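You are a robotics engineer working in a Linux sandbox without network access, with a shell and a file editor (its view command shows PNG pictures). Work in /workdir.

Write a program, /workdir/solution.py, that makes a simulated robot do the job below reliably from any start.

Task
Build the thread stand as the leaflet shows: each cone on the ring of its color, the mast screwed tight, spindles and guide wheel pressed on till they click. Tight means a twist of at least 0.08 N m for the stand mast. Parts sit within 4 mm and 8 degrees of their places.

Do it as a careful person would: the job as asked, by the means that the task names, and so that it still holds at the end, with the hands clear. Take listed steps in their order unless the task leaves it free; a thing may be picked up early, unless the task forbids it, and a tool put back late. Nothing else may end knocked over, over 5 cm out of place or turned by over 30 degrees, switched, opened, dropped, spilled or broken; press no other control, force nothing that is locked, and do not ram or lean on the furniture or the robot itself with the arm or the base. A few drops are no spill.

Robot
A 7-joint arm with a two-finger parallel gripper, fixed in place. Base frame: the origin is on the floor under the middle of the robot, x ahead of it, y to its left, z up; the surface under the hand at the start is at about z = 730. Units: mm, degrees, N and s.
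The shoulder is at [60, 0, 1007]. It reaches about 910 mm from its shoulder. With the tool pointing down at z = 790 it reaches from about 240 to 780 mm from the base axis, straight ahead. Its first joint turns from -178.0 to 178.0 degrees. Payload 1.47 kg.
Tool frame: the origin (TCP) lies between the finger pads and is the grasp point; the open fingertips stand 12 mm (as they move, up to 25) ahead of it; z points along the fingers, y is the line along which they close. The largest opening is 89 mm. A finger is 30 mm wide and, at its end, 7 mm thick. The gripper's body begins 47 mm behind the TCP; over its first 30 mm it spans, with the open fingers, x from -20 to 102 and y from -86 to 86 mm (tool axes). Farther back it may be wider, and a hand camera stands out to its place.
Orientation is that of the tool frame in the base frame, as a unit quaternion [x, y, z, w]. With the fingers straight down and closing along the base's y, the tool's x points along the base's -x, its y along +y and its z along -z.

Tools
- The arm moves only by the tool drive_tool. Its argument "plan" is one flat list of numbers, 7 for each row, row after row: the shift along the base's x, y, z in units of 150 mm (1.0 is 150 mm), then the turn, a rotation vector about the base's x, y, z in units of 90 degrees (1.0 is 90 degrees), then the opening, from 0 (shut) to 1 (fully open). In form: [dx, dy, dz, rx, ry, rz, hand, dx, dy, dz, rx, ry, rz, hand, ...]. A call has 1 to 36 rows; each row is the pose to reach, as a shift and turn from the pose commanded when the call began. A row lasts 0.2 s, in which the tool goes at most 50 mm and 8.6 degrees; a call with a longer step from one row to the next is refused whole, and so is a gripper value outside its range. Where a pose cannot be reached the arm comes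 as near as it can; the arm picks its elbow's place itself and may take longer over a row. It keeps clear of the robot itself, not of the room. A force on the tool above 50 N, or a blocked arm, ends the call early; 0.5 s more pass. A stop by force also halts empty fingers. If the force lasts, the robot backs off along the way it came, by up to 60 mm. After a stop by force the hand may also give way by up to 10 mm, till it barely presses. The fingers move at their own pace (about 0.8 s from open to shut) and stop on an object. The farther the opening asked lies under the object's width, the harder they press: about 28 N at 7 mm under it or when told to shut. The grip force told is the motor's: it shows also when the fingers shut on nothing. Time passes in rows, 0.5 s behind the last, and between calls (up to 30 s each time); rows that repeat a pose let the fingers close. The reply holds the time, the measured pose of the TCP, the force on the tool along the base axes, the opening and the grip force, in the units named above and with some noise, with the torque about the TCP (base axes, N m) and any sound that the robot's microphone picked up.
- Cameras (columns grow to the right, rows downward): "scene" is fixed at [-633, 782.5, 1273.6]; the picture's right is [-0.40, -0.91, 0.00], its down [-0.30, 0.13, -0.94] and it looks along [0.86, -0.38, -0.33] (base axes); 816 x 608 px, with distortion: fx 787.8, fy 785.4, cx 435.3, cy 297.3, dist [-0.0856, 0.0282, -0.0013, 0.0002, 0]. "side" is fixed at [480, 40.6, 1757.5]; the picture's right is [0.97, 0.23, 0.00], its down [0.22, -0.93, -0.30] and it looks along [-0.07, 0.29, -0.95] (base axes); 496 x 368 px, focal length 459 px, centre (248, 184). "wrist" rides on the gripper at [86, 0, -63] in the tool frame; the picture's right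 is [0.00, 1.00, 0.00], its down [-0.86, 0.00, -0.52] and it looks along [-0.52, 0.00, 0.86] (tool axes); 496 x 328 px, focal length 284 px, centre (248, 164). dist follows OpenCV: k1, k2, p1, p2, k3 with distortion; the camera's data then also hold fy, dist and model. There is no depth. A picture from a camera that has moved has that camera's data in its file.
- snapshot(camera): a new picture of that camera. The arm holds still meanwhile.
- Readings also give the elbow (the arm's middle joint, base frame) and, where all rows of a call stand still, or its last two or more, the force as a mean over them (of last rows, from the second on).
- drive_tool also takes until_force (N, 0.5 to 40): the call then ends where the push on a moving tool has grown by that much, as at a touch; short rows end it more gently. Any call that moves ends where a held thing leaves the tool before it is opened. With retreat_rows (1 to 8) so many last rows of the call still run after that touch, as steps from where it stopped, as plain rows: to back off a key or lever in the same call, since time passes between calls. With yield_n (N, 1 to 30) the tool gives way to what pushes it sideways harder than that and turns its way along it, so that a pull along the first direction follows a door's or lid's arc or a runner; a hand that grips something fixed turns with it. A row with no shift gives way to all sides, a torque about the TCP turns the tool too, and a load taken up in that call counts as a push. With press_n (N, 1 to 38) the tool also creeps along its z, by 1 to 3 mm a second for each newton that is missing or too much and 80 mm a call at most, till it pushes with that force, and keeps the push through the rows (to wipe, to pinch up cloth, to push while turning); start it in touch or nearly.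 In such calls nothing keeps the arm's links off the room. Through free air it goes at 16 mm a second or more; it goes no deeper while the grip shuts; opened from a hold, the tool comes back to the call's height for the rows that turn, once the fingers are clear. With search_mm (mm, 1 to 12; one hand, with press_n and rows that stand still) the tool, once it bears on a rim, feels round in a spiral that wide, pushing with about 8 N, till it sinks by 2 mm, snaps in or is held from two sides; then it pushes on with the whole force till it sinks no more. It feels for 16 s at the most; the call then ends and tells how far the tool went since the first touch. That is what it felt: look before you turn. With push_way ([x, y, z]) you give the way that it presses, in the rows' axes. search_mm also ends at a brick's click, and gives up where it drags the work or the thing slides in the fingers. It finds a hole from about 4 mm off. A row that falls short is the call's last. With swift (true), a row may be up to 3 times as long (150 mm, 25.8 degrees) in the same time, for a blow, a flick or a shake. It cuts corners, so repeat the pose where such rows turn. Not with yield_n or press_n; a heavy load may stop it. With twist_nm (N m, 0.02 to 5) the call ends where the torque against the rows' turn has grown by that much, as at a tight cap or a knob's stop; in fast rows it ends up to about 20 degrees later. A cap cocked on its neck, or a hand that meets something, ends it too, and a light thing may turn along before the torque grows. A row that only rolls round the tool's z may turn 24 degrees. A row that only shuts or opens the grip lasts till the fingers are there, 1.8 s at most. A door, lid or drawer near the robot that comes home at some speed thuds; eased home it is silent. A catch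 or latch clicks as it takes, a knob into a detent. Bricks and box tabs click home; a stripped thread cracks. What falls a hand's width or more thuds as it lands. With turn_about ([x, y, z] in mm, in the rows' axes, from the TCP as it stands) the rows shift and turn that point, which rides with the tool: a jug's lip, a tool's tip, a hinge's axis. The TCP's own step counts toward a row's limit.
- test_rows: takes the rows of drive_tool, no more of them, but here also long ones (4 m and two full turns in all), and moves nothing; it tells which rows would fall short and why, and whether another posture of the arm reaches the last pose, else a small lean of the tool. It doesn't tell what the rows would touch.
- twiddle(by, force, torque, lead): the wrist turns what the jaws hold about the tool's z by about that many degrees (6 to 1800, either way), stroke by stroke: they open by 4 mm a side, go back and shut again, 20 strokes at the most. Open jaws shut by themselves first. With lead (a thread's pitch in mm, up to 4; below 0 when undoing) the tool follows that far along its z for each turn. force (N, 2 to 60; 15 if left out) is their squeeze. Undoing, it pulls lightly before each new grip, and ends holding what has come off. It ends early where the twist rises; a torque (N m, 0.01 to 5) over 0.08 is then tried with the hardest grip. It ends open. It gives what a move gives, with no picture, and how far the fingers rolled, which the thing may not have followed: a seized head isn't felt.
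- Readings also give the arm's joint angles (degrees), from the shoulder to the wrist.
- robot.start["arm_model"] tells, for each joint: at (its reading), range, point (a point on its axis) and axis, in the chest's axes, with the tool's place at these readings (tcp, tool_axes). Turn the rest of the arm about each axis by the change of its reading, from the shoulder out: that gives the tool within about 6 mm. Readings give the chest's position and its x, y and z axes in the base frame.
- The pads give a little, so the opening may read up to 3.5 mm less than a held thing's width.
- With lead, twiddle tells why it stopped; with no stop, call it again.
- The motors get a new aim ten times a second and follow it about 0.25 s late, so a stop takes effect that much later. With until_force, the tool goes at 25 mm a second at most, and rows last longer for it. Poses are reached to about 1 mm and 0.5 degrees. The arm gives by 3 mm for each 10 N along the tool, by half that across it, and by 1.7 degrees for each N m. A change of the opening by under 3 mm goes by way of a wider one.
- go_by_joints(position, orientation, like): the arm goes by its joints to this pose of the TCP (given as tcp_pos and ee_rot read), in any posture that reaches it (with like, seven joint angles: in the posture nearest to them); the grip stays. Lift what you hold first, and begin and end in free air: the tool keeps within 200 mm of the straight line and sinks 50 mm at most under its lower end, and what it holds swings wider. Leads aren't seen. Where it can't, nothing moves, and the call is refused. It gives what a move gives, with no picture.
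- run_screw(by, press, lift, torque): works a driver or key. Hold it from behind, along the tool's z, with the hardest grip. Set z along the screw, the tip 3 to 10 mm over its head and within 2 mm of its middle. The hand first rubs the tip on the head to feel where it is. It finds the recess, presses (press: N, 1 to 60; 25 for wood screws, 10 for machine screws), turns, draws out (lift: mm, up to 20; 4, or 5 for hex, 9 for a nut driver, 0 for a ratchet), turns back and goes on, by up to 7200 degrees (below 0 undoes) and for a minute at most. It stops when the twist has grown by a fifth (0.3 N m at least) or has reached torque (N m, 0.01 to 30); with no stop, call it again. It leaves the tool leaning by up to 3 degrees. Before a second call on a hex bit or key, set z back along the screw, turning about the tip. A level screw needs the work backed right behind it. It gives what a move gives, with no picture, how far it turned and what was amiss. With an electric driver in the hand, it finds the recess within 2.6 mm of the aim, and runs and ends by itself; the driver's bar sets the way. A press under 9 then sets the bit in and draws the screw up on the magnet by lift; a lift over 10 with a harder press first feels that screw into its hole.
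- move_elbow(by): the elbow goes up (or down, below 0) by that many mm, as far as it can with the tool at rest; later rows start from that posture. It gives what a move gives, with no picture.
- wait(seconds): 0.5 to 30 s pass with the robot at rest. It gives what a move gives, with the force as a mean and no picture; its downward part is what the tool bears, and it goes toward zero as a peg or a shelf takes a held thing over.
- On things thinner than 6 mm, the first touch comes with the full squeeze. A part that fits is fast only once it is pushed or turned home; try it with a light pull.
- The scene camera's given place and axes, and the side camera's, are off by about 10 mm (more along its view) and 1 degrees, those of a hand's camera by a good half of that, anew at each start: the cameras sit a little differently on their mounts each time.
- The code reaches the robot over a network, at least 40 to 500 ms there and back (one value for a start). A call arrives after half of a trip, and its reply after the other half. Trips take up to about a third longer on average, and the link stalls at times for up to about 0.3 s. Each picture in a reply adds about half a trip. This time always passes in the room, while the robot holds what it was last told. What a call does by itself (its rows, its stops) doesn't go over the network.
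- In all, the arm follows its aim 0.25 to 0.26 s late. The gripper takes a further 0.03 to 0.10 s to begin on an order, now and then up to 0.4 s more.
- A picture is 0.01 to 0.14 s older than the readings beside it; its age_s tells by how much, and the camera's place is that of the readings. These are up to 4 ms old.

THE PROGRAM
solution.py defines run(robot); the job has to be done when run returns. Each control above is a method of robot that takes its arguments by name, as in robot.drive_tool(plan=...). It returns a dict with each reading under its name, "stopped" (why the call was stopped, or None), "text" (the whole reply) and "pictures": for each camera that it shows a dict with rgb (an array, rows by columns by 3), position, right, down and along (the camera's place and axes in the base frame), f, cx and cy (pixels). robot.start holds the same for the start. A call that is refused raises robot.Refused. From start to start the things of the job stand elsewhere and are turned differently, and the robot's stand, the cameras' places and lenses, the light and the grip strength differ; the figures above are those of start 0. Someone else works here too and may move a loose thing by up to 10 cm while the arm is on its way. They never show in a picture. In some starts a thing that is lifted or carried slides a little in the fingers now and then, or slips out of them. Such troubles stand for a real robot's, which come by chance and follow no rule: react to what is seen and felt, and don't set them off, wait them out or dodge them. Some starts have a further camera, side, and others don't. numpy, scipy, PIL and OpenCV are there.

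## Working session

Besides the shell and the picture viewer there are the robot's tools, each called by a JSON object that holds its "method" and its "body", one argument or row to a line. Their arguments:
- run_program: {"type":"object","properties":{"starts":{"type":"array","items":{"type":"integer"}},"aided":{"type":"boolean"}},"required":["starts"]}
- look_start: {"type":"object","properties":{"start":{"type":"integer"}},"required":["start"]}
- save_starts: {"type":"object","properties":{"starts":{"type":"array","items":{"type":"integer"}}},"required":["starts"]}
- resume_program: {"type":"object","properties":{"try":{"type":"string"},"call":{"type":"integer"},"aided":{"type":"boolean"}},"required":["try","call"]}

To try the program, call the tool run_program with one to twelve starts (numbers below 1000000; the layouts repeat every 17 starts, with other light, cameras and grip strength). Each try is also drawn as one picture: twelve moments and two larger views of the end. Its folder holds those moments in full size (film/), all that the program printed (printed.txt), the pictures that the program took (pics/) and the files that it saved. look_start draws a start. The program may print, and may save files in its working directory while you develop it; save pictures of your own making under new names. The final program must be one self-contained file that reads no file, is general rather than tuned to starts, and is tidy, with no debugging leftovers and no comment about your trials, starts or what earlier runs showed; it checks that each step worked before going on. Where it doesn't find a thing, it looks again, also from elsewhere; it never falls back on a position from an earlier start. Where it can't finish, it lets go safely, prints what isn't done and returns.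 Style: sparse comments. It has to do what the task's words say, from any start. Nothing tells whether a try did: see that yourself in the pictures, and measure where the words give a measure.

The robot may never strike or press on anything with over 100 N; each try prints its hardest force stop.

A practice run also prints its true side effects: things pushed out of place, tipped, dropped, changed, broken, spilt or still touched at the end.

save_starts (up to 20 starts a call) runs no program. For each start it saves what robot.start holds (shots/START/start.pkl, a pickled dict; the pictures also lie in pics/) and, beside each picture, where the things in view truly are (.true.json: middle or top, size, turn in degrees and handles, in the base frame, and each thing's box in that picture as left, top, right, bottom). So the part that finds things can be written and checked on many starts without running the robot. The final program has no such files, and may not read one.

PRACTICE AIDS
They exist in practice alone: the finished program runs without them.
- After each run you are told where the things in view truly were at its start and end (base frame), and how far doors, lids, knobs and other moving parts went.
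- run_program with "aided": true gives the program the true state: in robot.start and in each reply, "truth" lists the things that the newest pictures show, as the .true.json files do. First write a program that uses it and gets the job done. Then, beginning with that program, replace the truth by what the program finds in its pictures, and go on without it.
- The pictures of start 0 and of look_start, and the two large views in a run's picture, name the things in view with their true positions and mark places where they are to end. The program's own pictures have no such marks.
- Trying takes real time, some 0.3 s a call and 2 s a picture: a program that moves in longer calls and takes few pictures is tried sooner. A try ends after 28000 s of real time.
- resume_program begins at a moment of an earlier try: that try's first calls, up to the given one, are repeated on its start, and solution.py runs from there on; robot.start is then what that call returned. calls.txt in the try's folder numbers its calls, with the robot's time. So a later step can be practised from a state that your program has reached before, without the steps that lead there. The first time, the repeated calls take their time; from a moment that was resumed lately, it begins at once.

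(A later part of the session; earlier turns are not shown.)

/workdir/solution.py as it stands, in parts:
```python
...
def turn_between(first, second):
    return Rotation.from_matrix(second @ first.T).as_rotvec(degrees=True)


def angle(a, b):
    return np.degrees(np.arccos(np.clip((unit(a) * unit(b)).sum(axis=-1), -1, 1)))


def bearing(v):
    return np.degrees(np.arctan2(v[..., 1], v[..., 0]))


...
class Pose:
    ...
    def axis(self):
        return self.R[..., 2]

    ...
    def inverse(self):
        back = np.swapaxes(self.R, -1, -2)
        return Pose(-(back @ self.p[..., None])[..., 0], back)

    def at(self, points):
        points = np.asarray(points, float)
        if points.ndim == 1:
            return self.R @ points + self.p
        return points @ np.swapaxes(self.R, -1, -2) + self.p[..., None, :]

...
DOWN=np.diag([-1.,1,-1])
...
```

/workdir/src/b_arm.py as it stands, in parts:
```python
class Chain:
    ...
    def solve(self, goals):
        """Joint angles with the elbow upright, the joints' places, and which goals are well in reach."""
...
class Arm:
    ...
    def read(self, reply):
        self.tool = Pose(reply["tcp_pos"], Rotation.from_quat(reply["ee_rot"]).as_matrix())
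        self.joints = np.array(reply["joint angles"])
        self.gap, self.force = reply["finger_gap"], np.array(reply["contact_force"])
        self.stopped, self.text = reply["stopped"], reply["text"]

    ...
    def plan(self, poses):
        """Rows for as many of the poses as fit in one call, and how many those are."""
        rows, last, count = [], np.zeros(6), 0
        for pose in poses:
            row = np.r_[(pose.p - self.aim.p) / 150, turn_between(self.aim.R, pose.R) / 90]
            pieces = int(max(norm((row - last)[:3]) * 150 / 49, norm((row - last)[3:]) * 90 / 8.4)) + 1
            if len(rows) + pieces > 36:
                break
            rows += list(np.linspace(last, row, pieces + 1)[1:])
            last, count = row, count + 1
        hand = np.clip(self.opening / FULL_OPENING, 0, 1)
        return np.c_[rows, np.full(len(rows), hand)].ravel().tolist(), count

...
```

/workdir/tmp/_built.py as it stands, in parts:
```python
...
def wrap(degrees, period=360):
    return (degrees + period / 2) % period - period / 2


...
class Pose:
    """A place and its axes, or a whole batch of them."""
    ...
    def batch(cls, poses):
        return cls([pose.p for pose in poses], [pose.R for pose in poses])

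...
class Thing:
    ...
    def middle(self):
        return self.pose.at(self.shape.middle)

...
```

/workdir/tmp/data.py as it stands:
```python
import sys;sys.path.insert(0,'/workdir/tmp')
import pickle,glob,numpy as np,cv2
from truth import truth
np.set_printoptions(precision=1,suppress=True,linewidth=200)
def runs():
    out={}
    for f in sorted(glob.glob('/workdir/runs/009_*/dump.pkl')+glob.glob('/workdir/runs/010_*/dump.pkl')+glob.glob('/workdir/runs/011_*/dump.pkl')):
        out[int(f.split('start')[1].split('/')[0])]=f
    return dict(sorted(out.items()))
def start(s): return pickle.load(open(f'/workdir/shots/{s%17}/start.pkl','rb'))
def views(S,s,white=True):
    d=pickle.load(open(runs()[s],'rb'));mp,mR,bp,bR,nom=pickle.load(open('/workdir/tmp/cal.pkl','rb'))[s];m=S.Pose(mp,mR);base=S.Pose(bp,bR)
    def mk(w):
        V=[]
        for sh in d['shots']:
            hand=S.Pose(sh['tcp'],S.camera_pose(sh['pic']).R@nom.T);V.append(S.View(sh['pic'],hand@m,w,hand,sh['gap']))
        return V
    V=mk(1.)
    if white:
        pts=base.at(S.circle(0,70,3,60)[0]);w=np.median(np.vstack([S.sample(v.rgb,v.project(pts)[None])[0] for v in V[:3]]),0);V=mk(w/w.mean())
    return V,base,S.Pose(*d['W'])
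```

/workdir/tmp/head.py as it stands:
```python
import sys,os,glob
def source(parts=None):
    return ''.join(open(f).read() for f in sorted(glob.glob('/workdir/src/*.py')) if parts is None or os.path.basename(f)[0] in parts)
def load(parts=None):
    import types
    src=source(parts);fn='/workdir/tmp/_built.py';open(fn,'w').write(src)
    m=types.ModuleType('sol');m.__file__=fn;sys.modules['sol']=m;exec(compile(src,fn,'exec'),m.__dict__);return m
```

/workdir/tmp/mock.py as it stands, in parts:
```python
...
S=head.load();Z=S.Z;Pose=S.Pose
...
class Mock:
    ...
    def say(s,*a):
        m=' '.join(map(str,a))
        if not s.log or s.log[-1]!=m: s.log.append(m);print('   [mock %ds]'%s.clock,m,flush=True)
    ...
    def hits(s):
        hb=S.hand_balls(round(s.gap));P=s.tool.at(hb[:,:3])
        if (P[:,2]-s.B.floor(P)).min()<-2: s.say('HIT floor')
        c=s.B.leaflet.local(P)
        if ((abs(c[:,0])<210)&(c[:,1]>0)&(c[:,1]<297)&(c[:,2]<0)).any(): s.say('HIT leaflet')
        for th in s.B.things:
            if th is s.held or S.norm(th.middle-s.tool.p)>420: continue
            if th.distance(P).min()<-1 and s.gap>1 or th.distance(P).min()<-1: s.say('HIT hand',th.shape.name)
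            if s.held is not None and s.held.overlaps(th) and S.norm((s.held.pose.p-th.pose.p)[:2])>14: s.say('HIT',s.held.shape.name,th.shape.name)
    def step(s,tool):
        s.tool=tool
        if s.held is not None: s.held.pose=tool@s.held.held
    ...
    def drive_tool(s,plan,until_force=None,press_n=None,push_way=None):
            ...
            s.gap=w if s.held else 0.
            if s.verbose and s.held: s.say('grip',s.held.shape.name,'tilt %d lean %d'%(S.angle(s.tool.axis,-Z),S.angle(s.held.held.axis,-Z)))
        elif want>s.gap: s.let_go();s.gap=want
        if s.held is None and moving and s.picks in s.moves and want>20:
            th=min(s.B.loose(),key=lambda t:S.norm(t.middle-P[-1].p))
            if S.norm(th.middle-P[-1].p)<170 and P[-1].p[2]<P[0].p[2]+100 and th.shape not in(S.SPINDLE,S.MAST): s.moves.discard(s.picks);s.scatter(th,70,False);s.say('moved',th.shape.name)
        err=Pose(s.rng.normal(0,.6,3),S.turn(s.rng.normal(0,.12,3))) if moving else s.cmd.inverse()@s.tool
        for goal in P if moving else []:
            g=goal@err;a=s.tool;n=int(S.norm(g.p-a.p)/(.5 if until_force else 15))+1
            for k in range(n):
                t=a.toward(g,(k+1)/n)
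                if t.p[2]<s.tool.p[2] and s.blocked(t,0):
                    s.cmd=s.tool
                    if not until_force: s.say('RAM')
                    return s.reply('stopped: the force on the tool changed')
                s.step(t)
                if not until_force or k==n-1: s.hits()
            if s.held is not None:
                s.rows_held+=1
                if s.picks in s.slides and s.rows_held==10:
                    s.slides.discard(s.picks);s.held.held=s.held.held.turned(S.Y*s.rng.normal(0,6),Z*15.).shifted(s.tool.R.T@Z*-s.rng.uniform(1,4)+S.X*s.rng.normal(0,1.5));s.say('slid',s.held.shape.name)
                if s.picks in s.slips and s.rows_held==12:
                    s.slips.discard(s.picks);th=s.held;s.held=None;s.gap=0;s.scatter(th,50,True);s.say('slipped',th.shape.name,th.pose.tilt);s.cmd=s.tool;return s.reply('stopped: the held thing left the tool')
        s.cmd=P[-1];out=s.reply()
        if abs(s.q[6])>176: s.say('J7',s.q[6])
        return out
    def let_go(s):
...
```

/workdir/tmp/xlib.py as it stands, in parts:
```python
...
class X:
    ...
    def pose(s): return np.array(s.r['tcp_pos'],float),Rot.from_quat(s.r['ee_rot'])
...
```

```bash
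cd /workdir && python3 - <<'E'
import re
p='src/b_arm.py';s=open(p).read()
s=s.replace("return np.c_[rows, np.full(len(rows), hand)].ravel().tolist(), count","return np.c_[rows, np.full(len(rows), hand)].round(6).ravel().tolist(), count")
open(p,'w').write(s)
p='tmp/mock.py';s=open(p).read()
s=s.replace("""            g=goal@err;a=s.tool;n=""","""            q=s.chain.solve(Pose.batch([goal]))[0][0];q[6]=s.q[6]+S.wrap(q[6]-s.q[6]);s.q=q
            if abs(q[6])>176: s.say('J7 %d'%q[6])
            g=goal@err;a=s.tool;n=""")
s=s.replace("""        if abs(s.q[6])>176: s.say('J7',s.q[6])\n""","")
s=s.replace("s.say('HIT hand',th.shape.name)","s.say('HIT hand',th.shape.name,s.where())")
s=s.replace("    def step(s,tool):","""    def where(s):
        import traceback
        return '<'.join([f.name for f in traceback.extract_stack() if '_built' in f.filename][::-1][1:5])
    def step(s,tool):""")
open(p,'w').write(s)
E
export OMP_NUM_THREADS=1 OPENBLAS_NUM_THREADS=1; timeout 560 python3 tmp/mock.py 1 -v 2>&1 | tail -80
```

```text
--- layout 1
   [mock 67s] grip spindle tilt 0 lean 0
   [mock 79s] seated spindle fall 0
   [mock 89s] grip spindle tilt 0 lean 0
   [mock 101s] seated spindle fall 0
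   [mock 109s] grip spindle tilt 0 lean 0
   [mock 122s] seated spindle fall 0
   [mock 131s] grip felt pad tilt 0 lean 0
   [mock 143s] seated felt pad fall 59
   [mock 155s] grip felt pad tilt 0 lean 0
   [mock 169s] seated felt pad fall 58
   [mock 181s] grip felt pad tilt 14 lean 0
   [mock 195s] seated felt pad fall 59
   [mock 205s] grip cone holder tilt 0 lean 0
   [mock 219s] seated cone holder fall 32
   [mock 229s] grip cone holder tilt 0 lean 0
   [mock 241s] seated cone holder fall 34
   [mock 251s] grip cone holder tilt 15 lean 15
   [mock 265s] seated cone holder fall 33
   [mock 275s] grip blue cone tilt 0 lean 0
   [mock 287s] seated blue cone fall 4
   [mock 299s] grip green cone tilt 0 lean 0
   [mock 312s] seated green cone fall 4
   [mock 323s] grip gold cone tilt 0 lean 0
   [mock 335s] seated gold cone fall 5
   [mock 345s] grip retainer tilt 0 lean 0
   [mock 357s] seated retainer fall 5
   [mock 366s] grip retainer tilt 0 lean 0
   [mock 377s] seated retainer fall 4
   [mock 389s] grip retainer tilt 30 lean 30
   [mock 403s] seated retainer fall 5
   [mock 413s] grip mast tilt 0 lean 0
   [mock 538s] seated mast fall 0
   [mock 550s] grip guide wheel tilt 0 lean 0
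   [mock 578s] seated guide wheel fall 0
=== layout 1 seated 17 in order True sim 580s calls 244 pics 68 real 140s
```

```bash
cd /workdir && cat > tmp/tail.py <<'E'


# ---- development tail
import pickle as _pk, traceback as _tb, time as _time
_log = open('trace.txt', 'w')
_clock = [0.0, 0, 0]
def _say(*a):
    _log.write('%6.1f #%d ' % (_clock[0], _clock[1]) + ' '.join(str(x) for x in a) + '\n'); _log.flush()
def _f(p):
    return '[%.1f %.1f %.1f] tilt %.1f@%d' % (*p.p, p.tilt, bearing(p.axis))
def _h(p):
    return '[%.1f %.1f %.1f] lean %.1f' % (*p.p, np.degrees(np.arctan2(p.axis[0], -p.axis[2])))
class _Proxy:
    def __init__(s, r): s.r, s.start, s.Refused = r, r.start, r.Refused
    def __getattr__(s, name):
        def call(**k):
            who = '<'.join([f.name for f in _tb.extract_stack() if f.name not in ('call', 'inner', '<listcomp>', '<genexpr>')][::-1][:4])
            try: out = getattr(s.r, name)(**k)
            except s.Refused as e:
                _say('  REFUSED', name, e); raise
            _clock[1] += 1; _clock[0] = out.get('clock', _clock[0]) or _clock[0]
            if name == 'snapshot': _clock[2] += 1; _say('  pic', _clock[2], who)
            elif name == 'test_rows':
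                if 'would fall short' in out: _say('  TEST', out.get('text', '')[:400])
            else:
                heard = [l for l in out['text'].split('\n') if 'heard' in l or 'reach' in l]
                _say('  ', name[:5], len(k.get('plan', [])) // 7, {a: b for a, b in k.items() if a not in ('plan', 'push_way', 'position', 'orientation', 'like')} or '', who, out['tcp_pos'], 'F', out['contact_force'], 'gap', out['finger_gap'], 'J3 %d J7 %d' % (out['joint angles'][2], out['joint angles'][6]), out['stopped'] or '', heard or '')
            return out
        return call
def _hook(cls, name, after, before=None):
    old = getattr(cls, name)
    def inner(s, *a, **k):
        t = _time.process_time()
        if before: before(s, *a, **k)
        try: out = old(s, *a, **k)
        except (Setback, Unfinished) as e:
            _say('!!', name, type(e).__name__, e); raise
        after(s, out, *a, **k)
        return out
    setattr(cls, name, inner)
def _things(s):
    _say('base', _f(s.bench.base), 'yaw %.1f' % bearing(s.bench.base.R[:, 0]), 'board', _f(s.bench.board), 'yaw %.1f' % bearing(s.bench.board.R[:, 0]), 'leaflet', _f(s.bench.leaflet))
    for t in s.bench.things: _say('   thing', t.shape.name, _f(t.pose), 'mid', t.middle.round(1), 'score %.2f' % t.score)
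def _state(s, seat):
    b = s.bench
    _say('==== install', s.done, seat.shape.name)
_hook(Worker, 'get_bearings', lambda s, o: _things(s))
_hook(Worker, 'calibrate', lambda s, o, v: _say('calibrated', (s.stated_mount.inverse() @ s.mount).p.round(1), turn_between(s.stated_mount.R, s.mount.R).round(2), 'base', _f(s.bench.base), 'yaw %.1f' % bearing(s.bench.base.R[:, 0])))
_hook(Worker, 'inspect', lambda s, o, t: _say('inspected', t.shape.name, _f(t.pose), 'mid', t.middle.round(1)))
_hook(Worker, 'measure', lambda s, o, t: _say('measured', _h(t.held)), lambda s, t: _say('held    ', _h(t.held)))
_hook(Worker, 'relocate_base', lambda s, o: _say('RELOCATED base', _f(s.bench.base), 'yaw %.1f' % bearing(s.bench.base.R[:, 0])))
_hook(Worker, 'catch_up', lambda s, o, n: None, lambda s, n: [_say('LOST', t.shape.name, _f(t.pose)) for t in s.bench.things if t.lost])
_hook(Worker, 'identify', lambda s, o, sh, *a, **k: _say('identify', [x.name for x in sh], k, o, [(t.shape.name, _f(t.pose), round(t.score, 2)) for t in s.bench.things[-1:]]))
_hook(Builder, 'install', lambda s, o, seat: _say('installed', o), _state)
_hook(Builder, 'pick', lambda s, o, t, g: _say('picked', t.shape.name, 'cost %.1f width %.1f gap %.1f tool tilt %d' % (g.cost, g.width, t.width, angle(g.tool.axis, -Z)), _h(t.held)))
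_hook(Builder, 'set_down', lambda s, o, t: _say('SET DOWN', t.shape.name, _f(t.pose)))
_hook(Builder, 'confirm', lambda s, o, t, seat: _say('confirm', o, 'lift %.1f' % (t.pose.p[2] - s.bench.base.at(seat.home.p)[2]), 'lost', t.lost))
_hook(Planner, 'seating', lambda s, o, *a: None)
_run = run
def run(robot):
    t = _time.process_time()
    try: _run(_Proxy(robot))
    except Exception:
        _say(_tb.format_exc()); print('EXCEPTION', _tb.format_exc()[-600:])
    _say('cpu', _time.process_time() - t)
E
cat > tmp/mk.py <<'E'
import sys;sys.path.insert(0,'/workdir/tmp');import head
s=head.source()
if 'dev' in sys.argv: s+=open('/workdir/tmp/tail.py').read()
open('/workdir/solution.py','w').write(s)
E
python3 tmp/mk.py dev; cat tmp/head.py; export OMP_NUM_THREADS=1 OPENBLAS_NUM_THREADS=1; (nohup python3 tmp/mock.py 0 2 3 4 5 6 7 8 9 10 11 12 13 14 15 16 > /tmp/mock_all.txt 2>&1 &) ; ls runs; ls runs/008*/ | head -20
```

```text
import sys,os,glob
def source(parts=None):
    return ''.join(open(f).read() for f in sorted(glob.glob('/workdir/src/*.py')) if parts is None or os.path.basename(f)[0] in parts)
def load(parts=None):
    import types
    src=source(parts);fn='/workdir/tmp/_built.py';open(fn,'w').write(src)
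    m=types.ModuleType('sol');m.__file__=fn;sys.modules['sol']=m;exec(compile(src,fn,'exec'),m.__dict__);return m
002_start0
003_start1
004_start1
005_start1
006_start1
007_start1
008_start1
009_start3
009_start5
009_start8
010_start0
010_start1
010_start10
010_start11
010_start12
010_start13
010_start14
010_start2
010_start4
010_start6
010_start7
010_start9
calls.txt
dump.pkl
film
film.png
pics
printed.txt
solution.py
```

{"method": "run_program", "body": {
  "starts": [1,4,5,0]
}}

```text
start 1: the program ran to its end; ended at 538 s after 354 calls; force stops 0; side effects: none; picture: runs/011_start1/film.png
truly, at the start (base frame, mm): felt pad middle [434.0, 266.0, 746.0], turned -3.0 degrees; cone holder middle [318.0, -11.0, 750.0], turned -85.0 degrees; gold thread cone middle [584.0, 172.0, 783.0], turned -52.0 degrees; cone retainer middle [463.0, -299.0, 748.0], turned -155.0 degrees; felt pad middle [338.0, 207.0, 742.0], turned -69.0 degrees; cone holder middle [470.0, 192.0, 761.0], turned 135.0 degrees; green thread cone middle [642.0, 270.0, 783.0], turned 146.0 degrees; cone retainer middle [318.0, -71.0, 737.0], turned 180.0 degrees; felt pad middle [500.0, 97.0, 746.0], turned -90.0 degrees; cone holder middle [389.0, -9.0, 761.0], turned -155.0 degrees; blue thread cone middle [384.0, 114.0, 783.0], turned 57.0 degrees; cone retainer middle [547.0, -197.0, 748.0], turned -180.0 degrees; cone spindle middle [508.0, -200.0, 810.0], turned -90.0 degrees; cone spindle middle [460.0, -200.0, 810.0], turned -90.0 degrees; cone spindle middle [412.0, -200.0, 810.0], turned -90.0 degrees; stand mast middle [595.0, -200.0, 836.0], turned -90.0 degrees
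truly, at the end (base frame, mm): felt pad middle [496.0, -100.0, 766.0], turned -35.0 degrees; cone holder middle [496.0, 1.0, 791.0], turned -78.0 degrees; gold thread cone middle [498.0, 2.0, 813.0], turned -52.0 degrees; cone retainer middle [496.0, -100.0, 863.0], turned -115.0 degrees; felt pad middle [496.0, 0.0, 766.0], turned -99.0 degrees; cone holder middle [583.0, -50.0, 791.0], turned 113.0 degrees; green thread cone middle [497.0, -99.0, 813.0], turned 150.0 degrees; cone retainer middle [583.0, -50.0, 863.0], turned -165.0 degrees; felt pad middle [583.0, -50.0, 766.0], turned -120.0 degrees; cone holder middle [496.0, -100.0, 791.0], turned -173.0 degrees; blue thread cone middle [584.0, -51.0, 813.0], turned -4.0 degrees; cone retainer middle [547.0, -197.0, 748.0], turned -180.0 degrees; cone spindle middle [583.0, -50.0, 815.0], turned -81.0 degrees; cone spindle middle [496.0, 0.0, 815.0], turned -90.0 degrees; cone spindle middle [496.0, -100.0, 815.0], turned -86.0 degrees; stand mast middle [595.0, -200.0, 836.0], turned -90.0 degrees
Trying again: the cone holder isn't where it was.
Not finished: the hand can't get at the retainer. Still to be fitted: retainer, mast, guide wheel.

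start 4: the program ran to its end; ended at 968 s after 491 calls; force stops 0; side effects: none; picture: runs/011_start4/film.png
truly, at the start (base frame, mm): felt pad middle [488.0, 228.0, 746.0], turned 171.0 degrees; cone holder middle [697.0, 307.0, 743.0], turned -121.0 degrees; gold thread cone middle [358.0, -16.0, 783.0], turned 133.0 degrees; cone retainer middle [381.0, -259.0, 748.0], turned -161.0 degrees; felt pad middle [318.0, 216.0, 735.0], turned -92.0 degrees; cone holder middle [406.0, 322.0, 761.0], turned 150.0 degrees; green thread cone middle [523.0, 384.0, 783.0], turned -89.0 degrees; cone retainer middle [363.0, -214.0, 748.0], turned -91.0 degrees; felt pad middle [327.0, 352.0, 735.0], turned 70.0 degrees; cone holder middle [479.0, 303.0, 761.0], turned -68.0 degrees; blue thread cone middle [638.0, 374.0, 783.0], turned -138.0 degrees; cone retainer middle [535.0, -331.0, 737.0], turned -74.0 degrees; cone spindle middle [508.0, -100.0, 810.0], turned -90.0 degrees; cone spindle middle [460.0, -100.0, 810.0], turned -90.0 degrees; cone spindle middle [412.0, -100.0, 810.0], turned -90.0 degrees; stand mast middle [595.0, -100.0, 836.0], turned -90.0 degrees
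truly, at the end (base frame, mm): felt pad middle [496.0, 101.0, 766.0], turned 157.0 degrees; cone holder middle [496.0, 101.0, 791.0], turned -115.0 degrees; gold thread cone middle [495.0, 100.0, 813.0], turned 164.0 degrees; cone retainer middle [496.0, 0.0, 863.0], turned -115.0 degrees; felt pad middle [582.0, 50.0, 766.0], turned -137.0 degrees; cone holder middle [583.0, 50.0, 791.0], turned 135.0 degrees; green thread cone middle [496.0, 0.0, 813.0], turned -70.0 degrees; cone retainer middle [496.0, 100.0, 863.0], turned -31.0 degrees; felt pad middle [496.0, 0.0, 766.0], turned -7.0 degrees; cone holder middle [496.0, 0.0, 791.0], turned 11.0 degrees; blue thread cone middle [583.0, 50.0, 813.0], turned -125.0 degrees; cone retainer middle [582.0, 51.0, 863.0], turned -14.0 degrees; cone spindle middle [583.0, 50.0, 815.0], turned -105.0 degrees; cone spindle middle [496.0, 0.0, 815.0], turned -106.0 degrees; cone spindle middle [496.0, 100.0, 815.0], turned -67.0 degrees; stand mast middle [525.0, 50.0, 861.0], turned -88.0 degrees
Trying again: the cone holder slipped out of the fingers.
Trying again: the fingers didn't close on the cone holder as they should.
Trying again: the green cone slipped out of the fingers.

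start 5: the program ran to its end; ended at 701 s after 373 calls; force stops 0; side effects: none; picture: runs/011_start5/film.png
truly, at the start (base frame, mm): felt pad middle [670.0, 359.0, 742.0], turned 94.0 degrees; cone holder middle [484.0, 202.0, 761.0], turned -34.0 degrees; gold thread cone middle [574.0, 259.0, 783.0], turned -1.0 degrees; cone retainer middle [318.0, -150.0, 737.0], turned -159.0 degrees; felt pad middle [353.0, 374.0, 746.0], turned 168.0 degrees; cone holder middle [393.0, 301.0, 761.0], turned -157.0 degrees; green thread cone middle [539.0, 335.0, 783.0], turned 82.0 degrees; cone retainer middle [663.0, -196.0, 744.0], turned -134.0 degrees; felt pad middle [343.0, 217.0, 743.0], turned 35.0 degrees; cone holder middle [317.0, -42.0, 743.0], turned -93.0 degrees; blue thread cone middle [286.0, 127.0, 753.0], turned 106.0 degrees; cone retainer middle [533.0, -160.0, 748.0], turned 135.0 degrees; cone spindle middle [508.0, -100.0, 810.0], turned -90.0 degrees; cone spindle middle [460.0, -100.0, 810.0], turned -90.0 degrees; cone spindle middle [412.0, -100.0, 810.0], turned -90.0 degrees; stand mast middle [595.0, -100.0, 836.0], turned -90.0 degrees
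truly, at the end (base frame, mm): felt pad middle [583.0, 49.0, 766.0], turned 37.0 degrees; cone holder middle [484.0, 202.0, 761.0], turned -34.0 degrees; gold thread cone middle [574.0, 259.0, 783.0], turned -1.0 degrees; cone retainer middle [318.0, -150.0, 737.0], turned -159.0 degrees; felt pad middle [353.0, 374.0, 746.0], turned 168.0 degrees; cone holder middle [393.0, 301.0, 761.0], turned -157.0 degrees; green thread cone middle [539.0, 335.0, 783.0], turned 82.0 degrees; cone retainer middle [663.0, -196.0, 744.0], turned -134.0 degrees; felt pad middle [343.0, 217.0, 743.0], turned 35.0 degrees; cone holder middle [317.0, -42.0, 743.0], turned -93.0 degrees; blue thread cone middle [286.0, 127.0, 753.0], turned 106.0 degrees; cone retainer middle [533.0, -160.0, 748.0], turned 135.0 degrees; cone spindle middle [583.0, 50.0, 815.0], turned -87.0 degrees; cone spindle middle [496.0, 0.0, 815.0], turned -80.0 degrees; cone spindle middle [496.0, 100.0, 815.0], turned -74.0 degrees; stand mast middle [595.0, -100.0, 836.0], turned -90.0 degrees
Trying again: the felt pad isn't where it was.
Trying again: the fingers met something over the felt pad.
Trying again: the fingers met something over the felt pad.
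Trying again: the felt pad isn't where it was.
Trying again: the felt pad isn't where it was.
Trying again: the felt pad isn't where it was.
Trying again: the felt pad isn't where it was.
Trying again: the fingers met something over the felt pad.
Trying again: the felt pad isn't where it was.
Trying again: the felt pad isn't where it was.
Trying again: the felt pad isn't where it was.
Not finished: a step kept failing. Still to be fitted: felt pad, felt pad, felt pad, cone holder, cone holder, cone holder, blue cone, green cone, gold cone, retainer, retainer, retainer, mast, guide wheel.

start 0: the program ran to its end; ended at 544 s after 346 calls; force stops 0; side effects: none; picture: runs/011_start0/film.png
truly, at the start (base frame, mm): felt pad middle [314.0, 284.0, 735.0], turned 116.0 degrees; cone holder middle [279.0, 369.0, 761.0], turned -6.0 degrees; gold thread cone middle [166.0, 427.0, 772.0], turned -89.0 degrees; cone retainer middle [426.0, 179.0, 737.0], turned -23.0 degrees; felt pad middle [332.0, 517.0, 746.0], turned -45.0 degrees; cone holder middle [209.0, 528.0, 761.0], turned 125.0 degrees; green thread cone middle [369.0, 638.0, 783.0], turned -98.0 degrees; cone retainer middle [809.0, 239.0, 748.0], turned -158.0 degrees; felt pad middle [391.0, 457.0, 746.0], turned -45.0 degrees; cone holder middle [342.0, 384.0, 761.0], turned 52.0 degrees; blue thread cone middle [465.0, 559.0, 783.0], turned 155.0 degrees; cone retainer middle [578.0, 155.0, 748.0], turned -43.0 degrees; cone spindle middle [607.0, 253.0, 810.0], turned -45.0 degrees; cone spindle middle [573.0, 219.0, 810.0], turned -45.0 degrees; cone spindle middle [539.0, 185.0, 810.0], turned -45.0 degrees; stand mast middle [668.0, 315.0, 836.0], turned -45.0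 degrees
truly, at the end (base frame, mm): felt pad middle [555.0, 412.0, 766.0], turned 53.0 degrees; cone holder middle [457.0, 386.0, 791.0], turned -23.0 degrees; gold thread cone middle [458.0, 384.0, 813.0], turned -141.0 degrees; cone retainer middle [554.0, 412.0, 863.0], turned 38.0 degrees; felt pad middle [527.0, 314.0, 766.0], turned -82.0 degrees; cone holder middle [554.0, 412.0, 791.0], turned 84.0 degrees; green thread cone middle [529.0, 314.0, 813.0], turned 175.0 degrees; cone retainer middle [809.0, 239.0, 748.0], turned -158.0 degrees; felt pad middle [457.0, 387.0, 766.0], turned -60.0 degrees; cone holder middle [528.0, 315.0, 791.0], turned 37.0 degrees; blue thread cone middle [555.0, 412.0, 813.0], turned 145.0 degrees; cone retainer middle [528.0, 315.0, 863.0], turned -42.0 degrees; cone spindle middle [554.0, 412.0, 815.0], turned -26.0 degrees; cone spindle middle [457.0, 386.0, 815.0], turned -30.0 degrees; cone spindle middle [528.0, 315.0, 815.0], turned -39.0 degrees; stand mast middle [668.0, 315.0, 836.0], turned -45.0 degrees
Trying again: the retainer can't be gripped as it lies.
Not finished: the hand can't get at the retainer. Still to be fitted: retainer, mast, guide wheel.
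```

View /workdir/runs/011_start4/film.png

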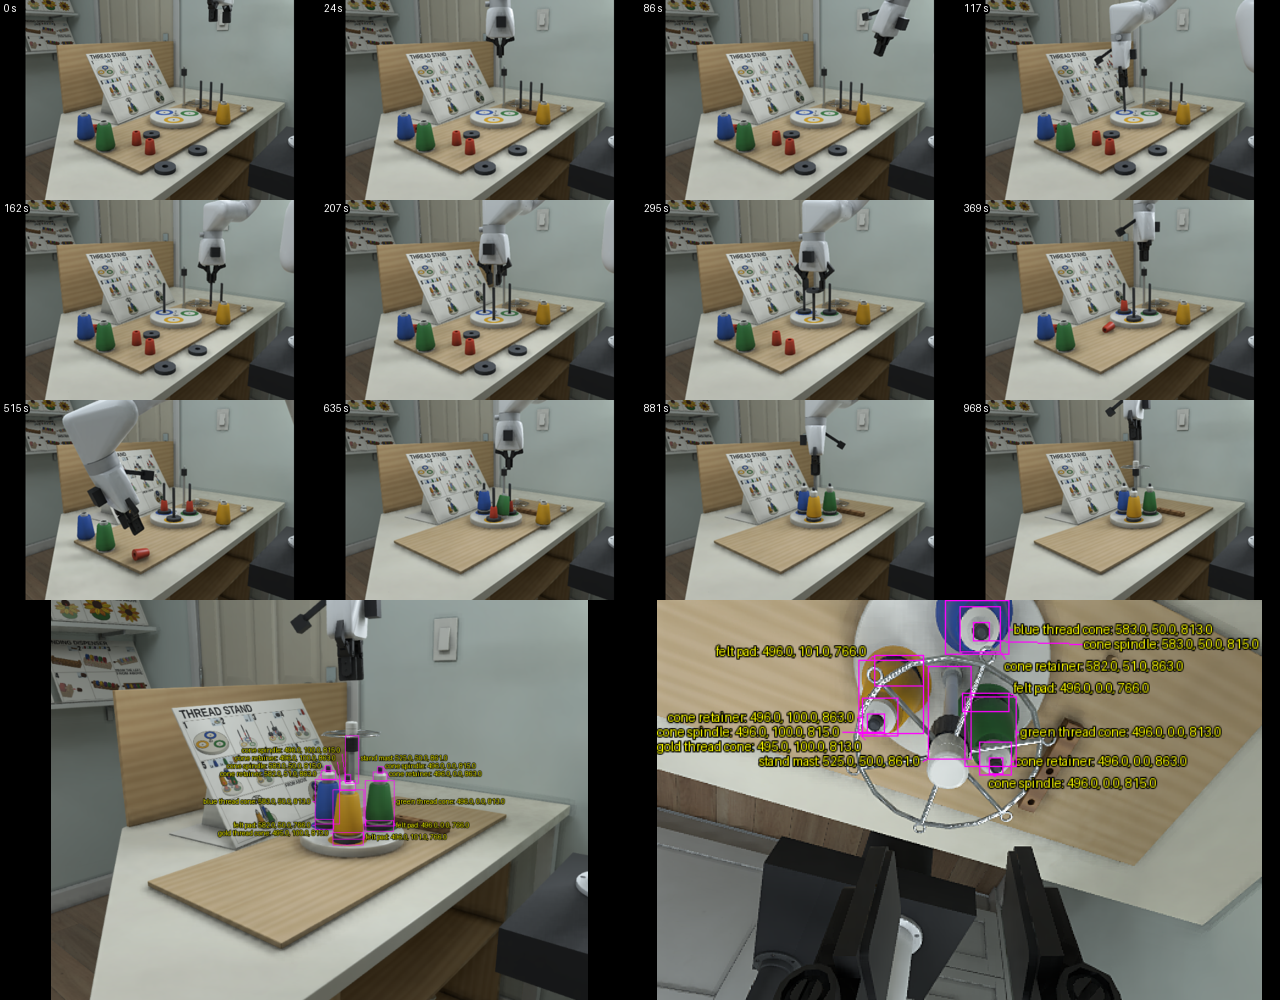

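```bash
cd /workdir && cat /tmp/mock_all.txt; ls runs/011_start4; grep -v '^ *[0-9.]* #[0-9]*    *\(drive\|pic\)' runs/011_start4/trace.txt | cut -c1-200 | head -150
```

```text
--- layout 0
=== layout 0 seated 17 in order True sim 594s calls 259 pics 71 real 124s
--- layout 2
   [mock 596s] RAM
=== layout 2 seated 17 in order True sim 625s calls 268 pics 75 real 214s
--- layout 3
Not finished: the hand can't get at the blue cone. Still to be fitted: blue cone, green cone, gold cone, retainer, retainer, retainer, mast, guide wheel.
=== layout 3 seated 9 in order True sim 264s calls 132 pics 42 real 125s
--- layout 4
   [mock 3s] J7 -176
Trying again: the fingers didn't close on the cone holder as they should.
   [mock 302s] set down cone holder 95 fall -0.1
=== layout 4 seated 17 in order True sim 711s calls 324 pics 83 real 156s
--- layout 5
Not finished: the hand can't get at the retainer. Still to be fitted: retainer, mast, guide wheel.
=== layout 5 seated 14 in order True sim 417s calls 205 pics 58 real 141s
--- layout 6
   [mock 270s] set down green cone 0 fall -0.1
Trying again: the cone holder didn't go onto its place.
Trying again: the cone holder didn't go onto its place.
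Trying again: the cone holder didn't go onto its place.
Trying again: the cone holder didn't go onto its place.
   [mock 602s] set down blue cone 0 fall -0.2
=== layout 6 seated 17 in order True sim 932s calls 371 pics 141 real 255s
--- layout 7
=== layout 7 seated 17 in order True sim 618s calls 268 pics 69 real 111s
--- layout 8
   [mock 332s] set down green cone 98 fall 0.1
=== layout 8 seated 17 in order True sim 649s calls 272 pics 74 real 157s
--- layout 9
=== layout 9 seated 17 in order True sim 573s calls 236 pics 69 real 124s
--- layout 10
Not finished: the hand can't get at the felt pad. Still to be fitted: felt pad, felt pad, cone holder, cone holder, cone holder, blue cone, green cone, gold cone, retainer, retainer, retainer, mast, guide wheel.
=== layout 10 seated 4 in order True sim 152s calls 73 pics 27 real 144s
--- layout 11
=== layout 11 seated 17 in order True sim 594s calls 260 pics 70 real 119s
--- layout 12
calls.txt
film
film.png
pics
printed.txt
solution.py
trace.txt
   7.2 #4    go_by 0  unwind<travel<look<get_bearings [495.3, 87.5, 1094.3] F [0.5, 0.9, -0.2] gap 0.0 J3 -1 J7 -114  
  27.0 #14 calibrated [2.1 3.3 1.5] [-0.45  0.35  0.01] base [524.5 49.6 762.4] tilt 0.0@0 yaw -0.4
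  55.6 #41 identify ['blue cone', 'gold cone', 'green cone', 'cone holder', 'felt pad', 'mast', 'spindle', 'guide wheel', 'retainer'] {} True [('retainer', '[532.8 -330.1 731.4] tilt 0.0@67', 0.55)]
  97.1 #47 calibrated [1.4 3.7 0.8] [-0.46  0.35 -0.34] base [524.5 49.6 763.2] tilt 0.0@0 yaw -0.0
  97.1 #47 base [524.5 49.6 763.2] tilt 0.0@0 yaw -0.0 board [504.1 50.7 743.2] tilt 0.0@-172 yaw -90.1 leaflet [700.7 -0.2 736.4] tilt 60.0@-173
  97.1 #47    thing blue cone [638.3 373.4 742.4] tilt 0.0@-157 mid [638.3 373.4 784.9] score 0.75
  97.1 #47    thing gold cone [357.2 -15.7 742.4] tilt 0.0@33 mid [357.2 -15.7 784.9] score 0.72
  97.1 #47    thing green cone [523.0 383.7 742.4] tilt 0.0@-144 mid [523.  383.7 784.9] score 0.76
  97.1 #47    thing cone holder [405.5 322.3 742.4] tilt 0.0@-142 mid [405.5 322.3 762.4] score 0.85
  97.1 #47    thing cone holder [478.6 302.8 742.4] tilt 0.0@-115 mid [478.6 302.8 762.4] score 0.84
  97.1 #47    thing cone holder [676.3 304.4 746.2] tilt 95.0@5 mid [696.2 306.3 744.4] score 0.71
  97.1 #47    thing felt pad [488.4 227.9 742.4] tilt 0.0@-67 mid [488.4 227.9 747.4] score 0.73
  97.1 #47    thing felt pad [318.4 216.6 731.4] tilt 0.0@-101 mid [318.4 216.6 736.4] score 0.72
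  97.1 #47    thing felt pad [326.9 352.1 731.4] tilt 0.0@-12 mid [326.9 352.1 736.4] score 0.68
  97.1 #47    thing mast [593.9 -100.1 742.4] tilt 0.0@-71 mid [ 593.9 -100.1  837.7] score 0.53
  97.1 #47    thing spindle [506.9 -99.8 745.4] tilt 0.0@-71 mid [506.9 -99.8 811.9] score 0.71
  97.1 #47    thing spindle [458.7 -99.9 745.4] tilt 0.0@-117 mid [458.7 -99.9 811.9] score 0.60
  97.1 #47    thing spindle [410.5 -100.0 745.4] tilt 0.0@-128 mid [ 410.5 -100.   811.9] score 0.60
  97.1 #47    thing guide wheel [587.2 -199.6 742.4] tilt 0.0@-119 mid [ 587.2 -199.6  754.4] score 0.52
  97.1 #47    thing retainer [379.6 -258.2 742.4] tilt 0.0@-28 mid [ 379.6 -258.2  749.4] score 0.72
  97.1 #47    thing retainer [361.3 -213.5 742.4] tilt 0.0@175 mid [ 361.3 -213.5  749.4] score 0.67
  97.1 #47    thing retainer [532.8 -330.1 731.4] tilt 0.0@67 mid [ 532.8 -330.1  738.4] score 0.55
  97.1 #47 ==== install 0 spindle
 101.8 #50 inspected spindle [507.8 -100.7 746.2] tilt 0.0@-103 mid [ 507.8 -100.7  812.7]
 112.4 #55 picked spindle cost 0.7 width 9.4 gap 10.0 tool tilt 0 [-0.1 -0.0 123.2] lean 0.0
 115.6 #57 held     [-0.1 -0.0 123.2] lean 0.0
 115.6 #58 measured [2.0 -0.0 122.8] lean -2.2
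 121.5 #61 held     [1.9 0.0 122.6] lean -2.2
 121.5 #62 measured [3.9 -0.0 122.6] lean -3.2
 129.1 #67 held     [3.9 -0.0 122.7] lean -3.2
 129.1 #68 measured [2.6 -0.0 122.7] lean -2.6
 135.6 #72 held     [2.6 -0.0 122.9] lean -2.6
 135.6 #73 measured [0.9 -0.0 122.8] lean -1.7
 146.9 #81 confirm True lift -0.5 lost False
 146.9 #81 installed True
 146.9 #81 ==== install 1 spindle
 151.3 #84 inspected spindle [459.7 -100.3 746.2] tilt 0.0@-74 mid [ 459.7 -100.3  812.7]
 162.2 #89 picked spindle cost 0.5 width 9.4 gap 10.0 tool tilt 0 [-0.6 0.0 122.9] lean -0.0
 165.2 #91 held     [-0.6 0.0 122.9] lean -0.0
 165.2 #92 measured [0.8 -0.0 122.9] lean -0.9
 178.0 #102 confirm True lift -1.0 lost False
 178.0 #102 installed True
 178.0 #102 ==== install 2 spindle
 181.5 #105 inspected spindle [411.6 -100.8 746.2] tilt 0.0@36 mid [ 411.6 -100.8  812.7]
 192.2 #110 picked spindle cost 0.7 width 9.4 gap 9.8 tool tilt 0 [-0.3 0.0 122.5] lean 0.0
 196.2 #112 held     [-0.3 0.0 122.5] lean 0.0
 196.2 #113 measured [0.4 -0.0 122.4] lean -0.4
 205.3 #119 confirm True lift -1.0 lost False
 205.3 #119 installed True
 205.3 #119 ==== install 3 felt pad
 210.7 #122 inspected felt pad [317.9 215.6 732.2] tilt 0.0@-61 mid [317.9 215.6 737.2]
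 216.7 #124    go_by 0  unwind<travel<pick<fetch [319.9, 218.2, 1021.7] F [0.2, 0.9, 0.2] gap 71.6 J3 1 J7 54  
 229.2 #133 picked felt pad cost 3.5 width 54.0 gap 53.9 tool tilt 0 [0.1 0.0 24.8] lean 0.2
 233.3 #135 held     [0.1 0.0 24.8] lean 0.2
 233.3 #136 measured [0.7 -0.0 24.9] lean 0.8
 243.4 #142 confirm True lift 1.0 lost False
 243.4 #142 installed True
 243.4 #142 ==== install 4 felt pad
 248.5 #145 inspected felt pad [326.4 351.1 732.2] tilt 0.0@-13 mid [326.4 351.1 737.2]
 258.8 #151 picked felt pad cost 2.9 width 54.0 gap 53.8 tool tilt 0 [-0.3 -0.0 25.0] lean 0.3
 263.4 #153 held     [-0.3 -0.0 25.0] lean 0.3
 263.4 #154 measured [0.8 -0.0 25.3] lean 0.8
 274.4 #161 confirm True lift 0.0 lost False
 274.4 #161 installed True
 274.4 #161 ==== install 5 felt pad
 279.0 #164 inspected felt pad [487.5 227.3 743.2] tilt 0.0@120 mid [487.5 227.3 748.2]
 287.8 #169 picked felt pad cost 2.7 width 54.0 gap 53.6 tool tilt 0 [-0.5 -0.0 24.7] lean -0.1
 290.8 #171 held     [-0.5 -0.0 24.7] lean -0.1
 290.8 #172 measured [-0.1 -0.0 25.0] lean 0.3
 300.8 #178 confirm True lift 1.0 lost False
 300.8 #178 installed True
 300.8 #178 ==== install 6 cone holder
 304.9 #181 inspected cone holder [405.5 321.4 743.2] tilt 0.0@-141 mid [405.5 321.4 763.2]
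 314.8 #187 picked cone holder cost 1.7 width 27.1 gap 27.1 tool tilt 0 [0.8 0.0 39.1] lean 0.0
 318.8 #189 held     [0.8 0.0 39.1] lean 0.0
 318.8 #190 measured [1.1 -0.0 39.1] lean -0.5
 330.4 #197 confirm True lift -0.5 lost False
 330.4 #197 installed True
 330.4 #197 ==== install 7 cone holder
 334.9 #200 inspected cone holder [478.5 302.1 743.2] tilt 0.0@169 mid [478.5 302.1 763.2]
 343.8 #205 picked cone holder cost 2.0 width 27.1 gap 27.0 tool tilt 0 [0.3 0.0 39.4] lean -0.1
 363.3 #216 confirm False lift 83.5 lost True
 363.3 #216 installed False
 363.3 #216 ==== install 7 cone holder
 363.3 #216 LOST cone holder [495.4 -0.7 856.7] tilt 0.0@0
 374.6 #222 identify ['cone holder'] {} True [('cone holder', '[526.4 196.7 750.0] tilt 25.9@-89', np.float64(0.55))]
 390.4 #225 inspected cone holder [526.4 195.8 750.0] tilt 21.5@-93 mid [526.  188.4 768.6]
 405.8 #231 !! pick Setback the fingers didn't close on the cone holder as they should
 405.8 #231 !! install Setback the fingers didn't close on the cone holder as they should
 407.5 #232 ==== install 7 cone holder
 407.5 #232 LOST cone holder [526.4 195.8 750.0] tilt 21.5@-93
 419.6 #238 identify ['cone holder'] {} True [('cone holder', '[536.5 187.1 758.0] tilt 95.0@104', 0.73)]
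 430.0 #241 inspected cone holder [536.1 188.3 758.0] tilt 95.0@104 mid [531.1 207.6 756.2]
 443.2 #246 picked cone holder cost 10.5 width 25.6 gap 25.2 tool tilt 34 [24.4 0.0 36.0] lean -60.0
 449.5 #248 held     [24.4 0.0 36.0] lean -60.0
 449.5 #249 measured [25.4 -0.0 36.7] lean -60.3
 466.5 #259 confirm True lift -1.0 lost False
 466.5 #259 installed True
 466.5 #259 ==== install 8 cone holder
 475.4 #263 inspected cone holder [675.7 305.1 747.0] tilt 95.0@4 mid [695.6 306.6 745.2]
 489.1 #268 picked cone holder cost 17.9 width 29.6 gap 30.2 tool tilt 5 [-8.2 -0.0 22.5] lean 89.9
 495.4 #270 held     [-8.2 -0.0 22.5] lean 89.9
 495.4 #271 measured [-6.0 0.0 24.6] lean 116.3
 500.4 #273 held     [-6.0 0.0 24.6] lean 116.3
 500.4 #274 measured [-6.3 0.0 24.6] lean 117.5
 508.3 #279 SET DOWN cone holder [406.4 385.3 755.8] tilt 95.1@-104
 508.3 #279 installed False
 508.3 #279 ==== install 8 cone holder
 518.1 #282 inspected cone holder [406.5 377.9 758.0] tilt 95.0@-103 mid [401.8 358.5 756.2]
 533.6 #287 picked cone holder cost 11.5 width 25.6 gap 25.4 tool tilt 35 [-24.1 -0.0 35.6] lean 59.8
 539.1 #289 held     [-24.1 -0.0 35.6] lean 59.8
 539.1 #290 measured [-23.5 -0.0 35.3] lean 60.7
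 547.8 #296 held     [-20.7 0.0 33.8] lean 60.7
 547.8 #297 measured [-21.9 0.0 33.7] lean 61.3
 553.8 #300 held     [-17.2 0.0 31.1] lean 61.3
 553.8 #301 measured [-24.8 0.0 33.2] lean 68.0
 570.2 #310 confirm True lift -2.0 lost False
 570.2 #310 installed True
 570.2 #310 ==== install 9 blue cone
 574.7 #313 inspected blue cone [637.6 373.3 743.2] tilt 0.0@-87 mid [637.6 373.3 785.7]
 585.9 #320 picked blue cone cost 0.9 width 46.3 gap 45.6 tool tilt 0 [0.8 0.0 67.8] lean 0.0
 589.5 #322 held     [0.8 0.0 67.8] lean 0.0
 589.5 #323 measured [-0.0 -0.0 68.1] lean 0.5
 601.5 #329 confirm True lift -1.0 lost False
 601.5 #329 installed True
 601.5 #329 ==== install 10 green cone
 606.4 #332 inspected green cone [522.3 383.6 743.2] tilt 0.0@-70 mid [522.3 383.6 785.7]
 615.9 #337 picked green cone cost 0.9 width 46.3 gap 45.4 tool tilt 0 [-1.3 0.0 67.9] lean 0.1
 634.9 #348 confirm False lift 99.5 lost True
 634.9 #348 installed False
 634.9 #348 ==== install 10 green cone
 634.9 #348 LOST green cone [495.4 -0.7 872.7] tilt 0.0@0
 645.9 #354 identify ['green cone'] {} True [('green cone', '[490.7 60.1 769.1] tilt 14.0@-94', np.float64(0.69))]
 650.1 #357 inspected green cone [490.5 60.0 768.5] tilt 14.0@-94 mid [489.6  49.8 809.7]
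 660.0 #362 picked green cone cost 2.8 width 46.3 gap 46.1 tool tilt 14 [10.1 -0.0 68.0] lean 0.2
 662.4 #364 held     [10.1 -0.0 68.0] lean 0.2
 662.4 #365 measured [9.9 -0.0 67.1] lean 0.8
 674.7 #371 confirm True lift 0.0 lost False
 674.7 #371 installed True
 674.7 #371 ==== install 11 gold cone
 678.7 #374 inspected gold cone [357.5 -16.5 743.2] tilt 0.0@-60 mid [357.5 -16.5 785.7]
 690.0 #380 picked gold cone cost 0.9 width 46.3 gap 46.2 tool tilt 0 [0.4 0.0 66.7] lean 0.2
 693.3 #382 held     [0.4 0.0 66.7] lean 0.2
 693.3 #383 measured [-0.2 -0.0 66.4] lean 0.9
 705.3 #389 confirm True lift 1.0 lost False
 705.3 #389 installed True
 705.3 #389 ==== install 12 retainer
 710.8 #392 inspected retainer [534.4 -331.4 732.2] tilt 0.0@-88 mid [ 534.4 -331.4  739.2]
 720.2 #398 picked retainer cost 1.4 width 26.6 gap 27.1 tool tilt 0 [-0.2 0.0 27.8] lean 0.1
 725.2 #400 held     [-0.2 0.0 27.8] lean 0.1
```

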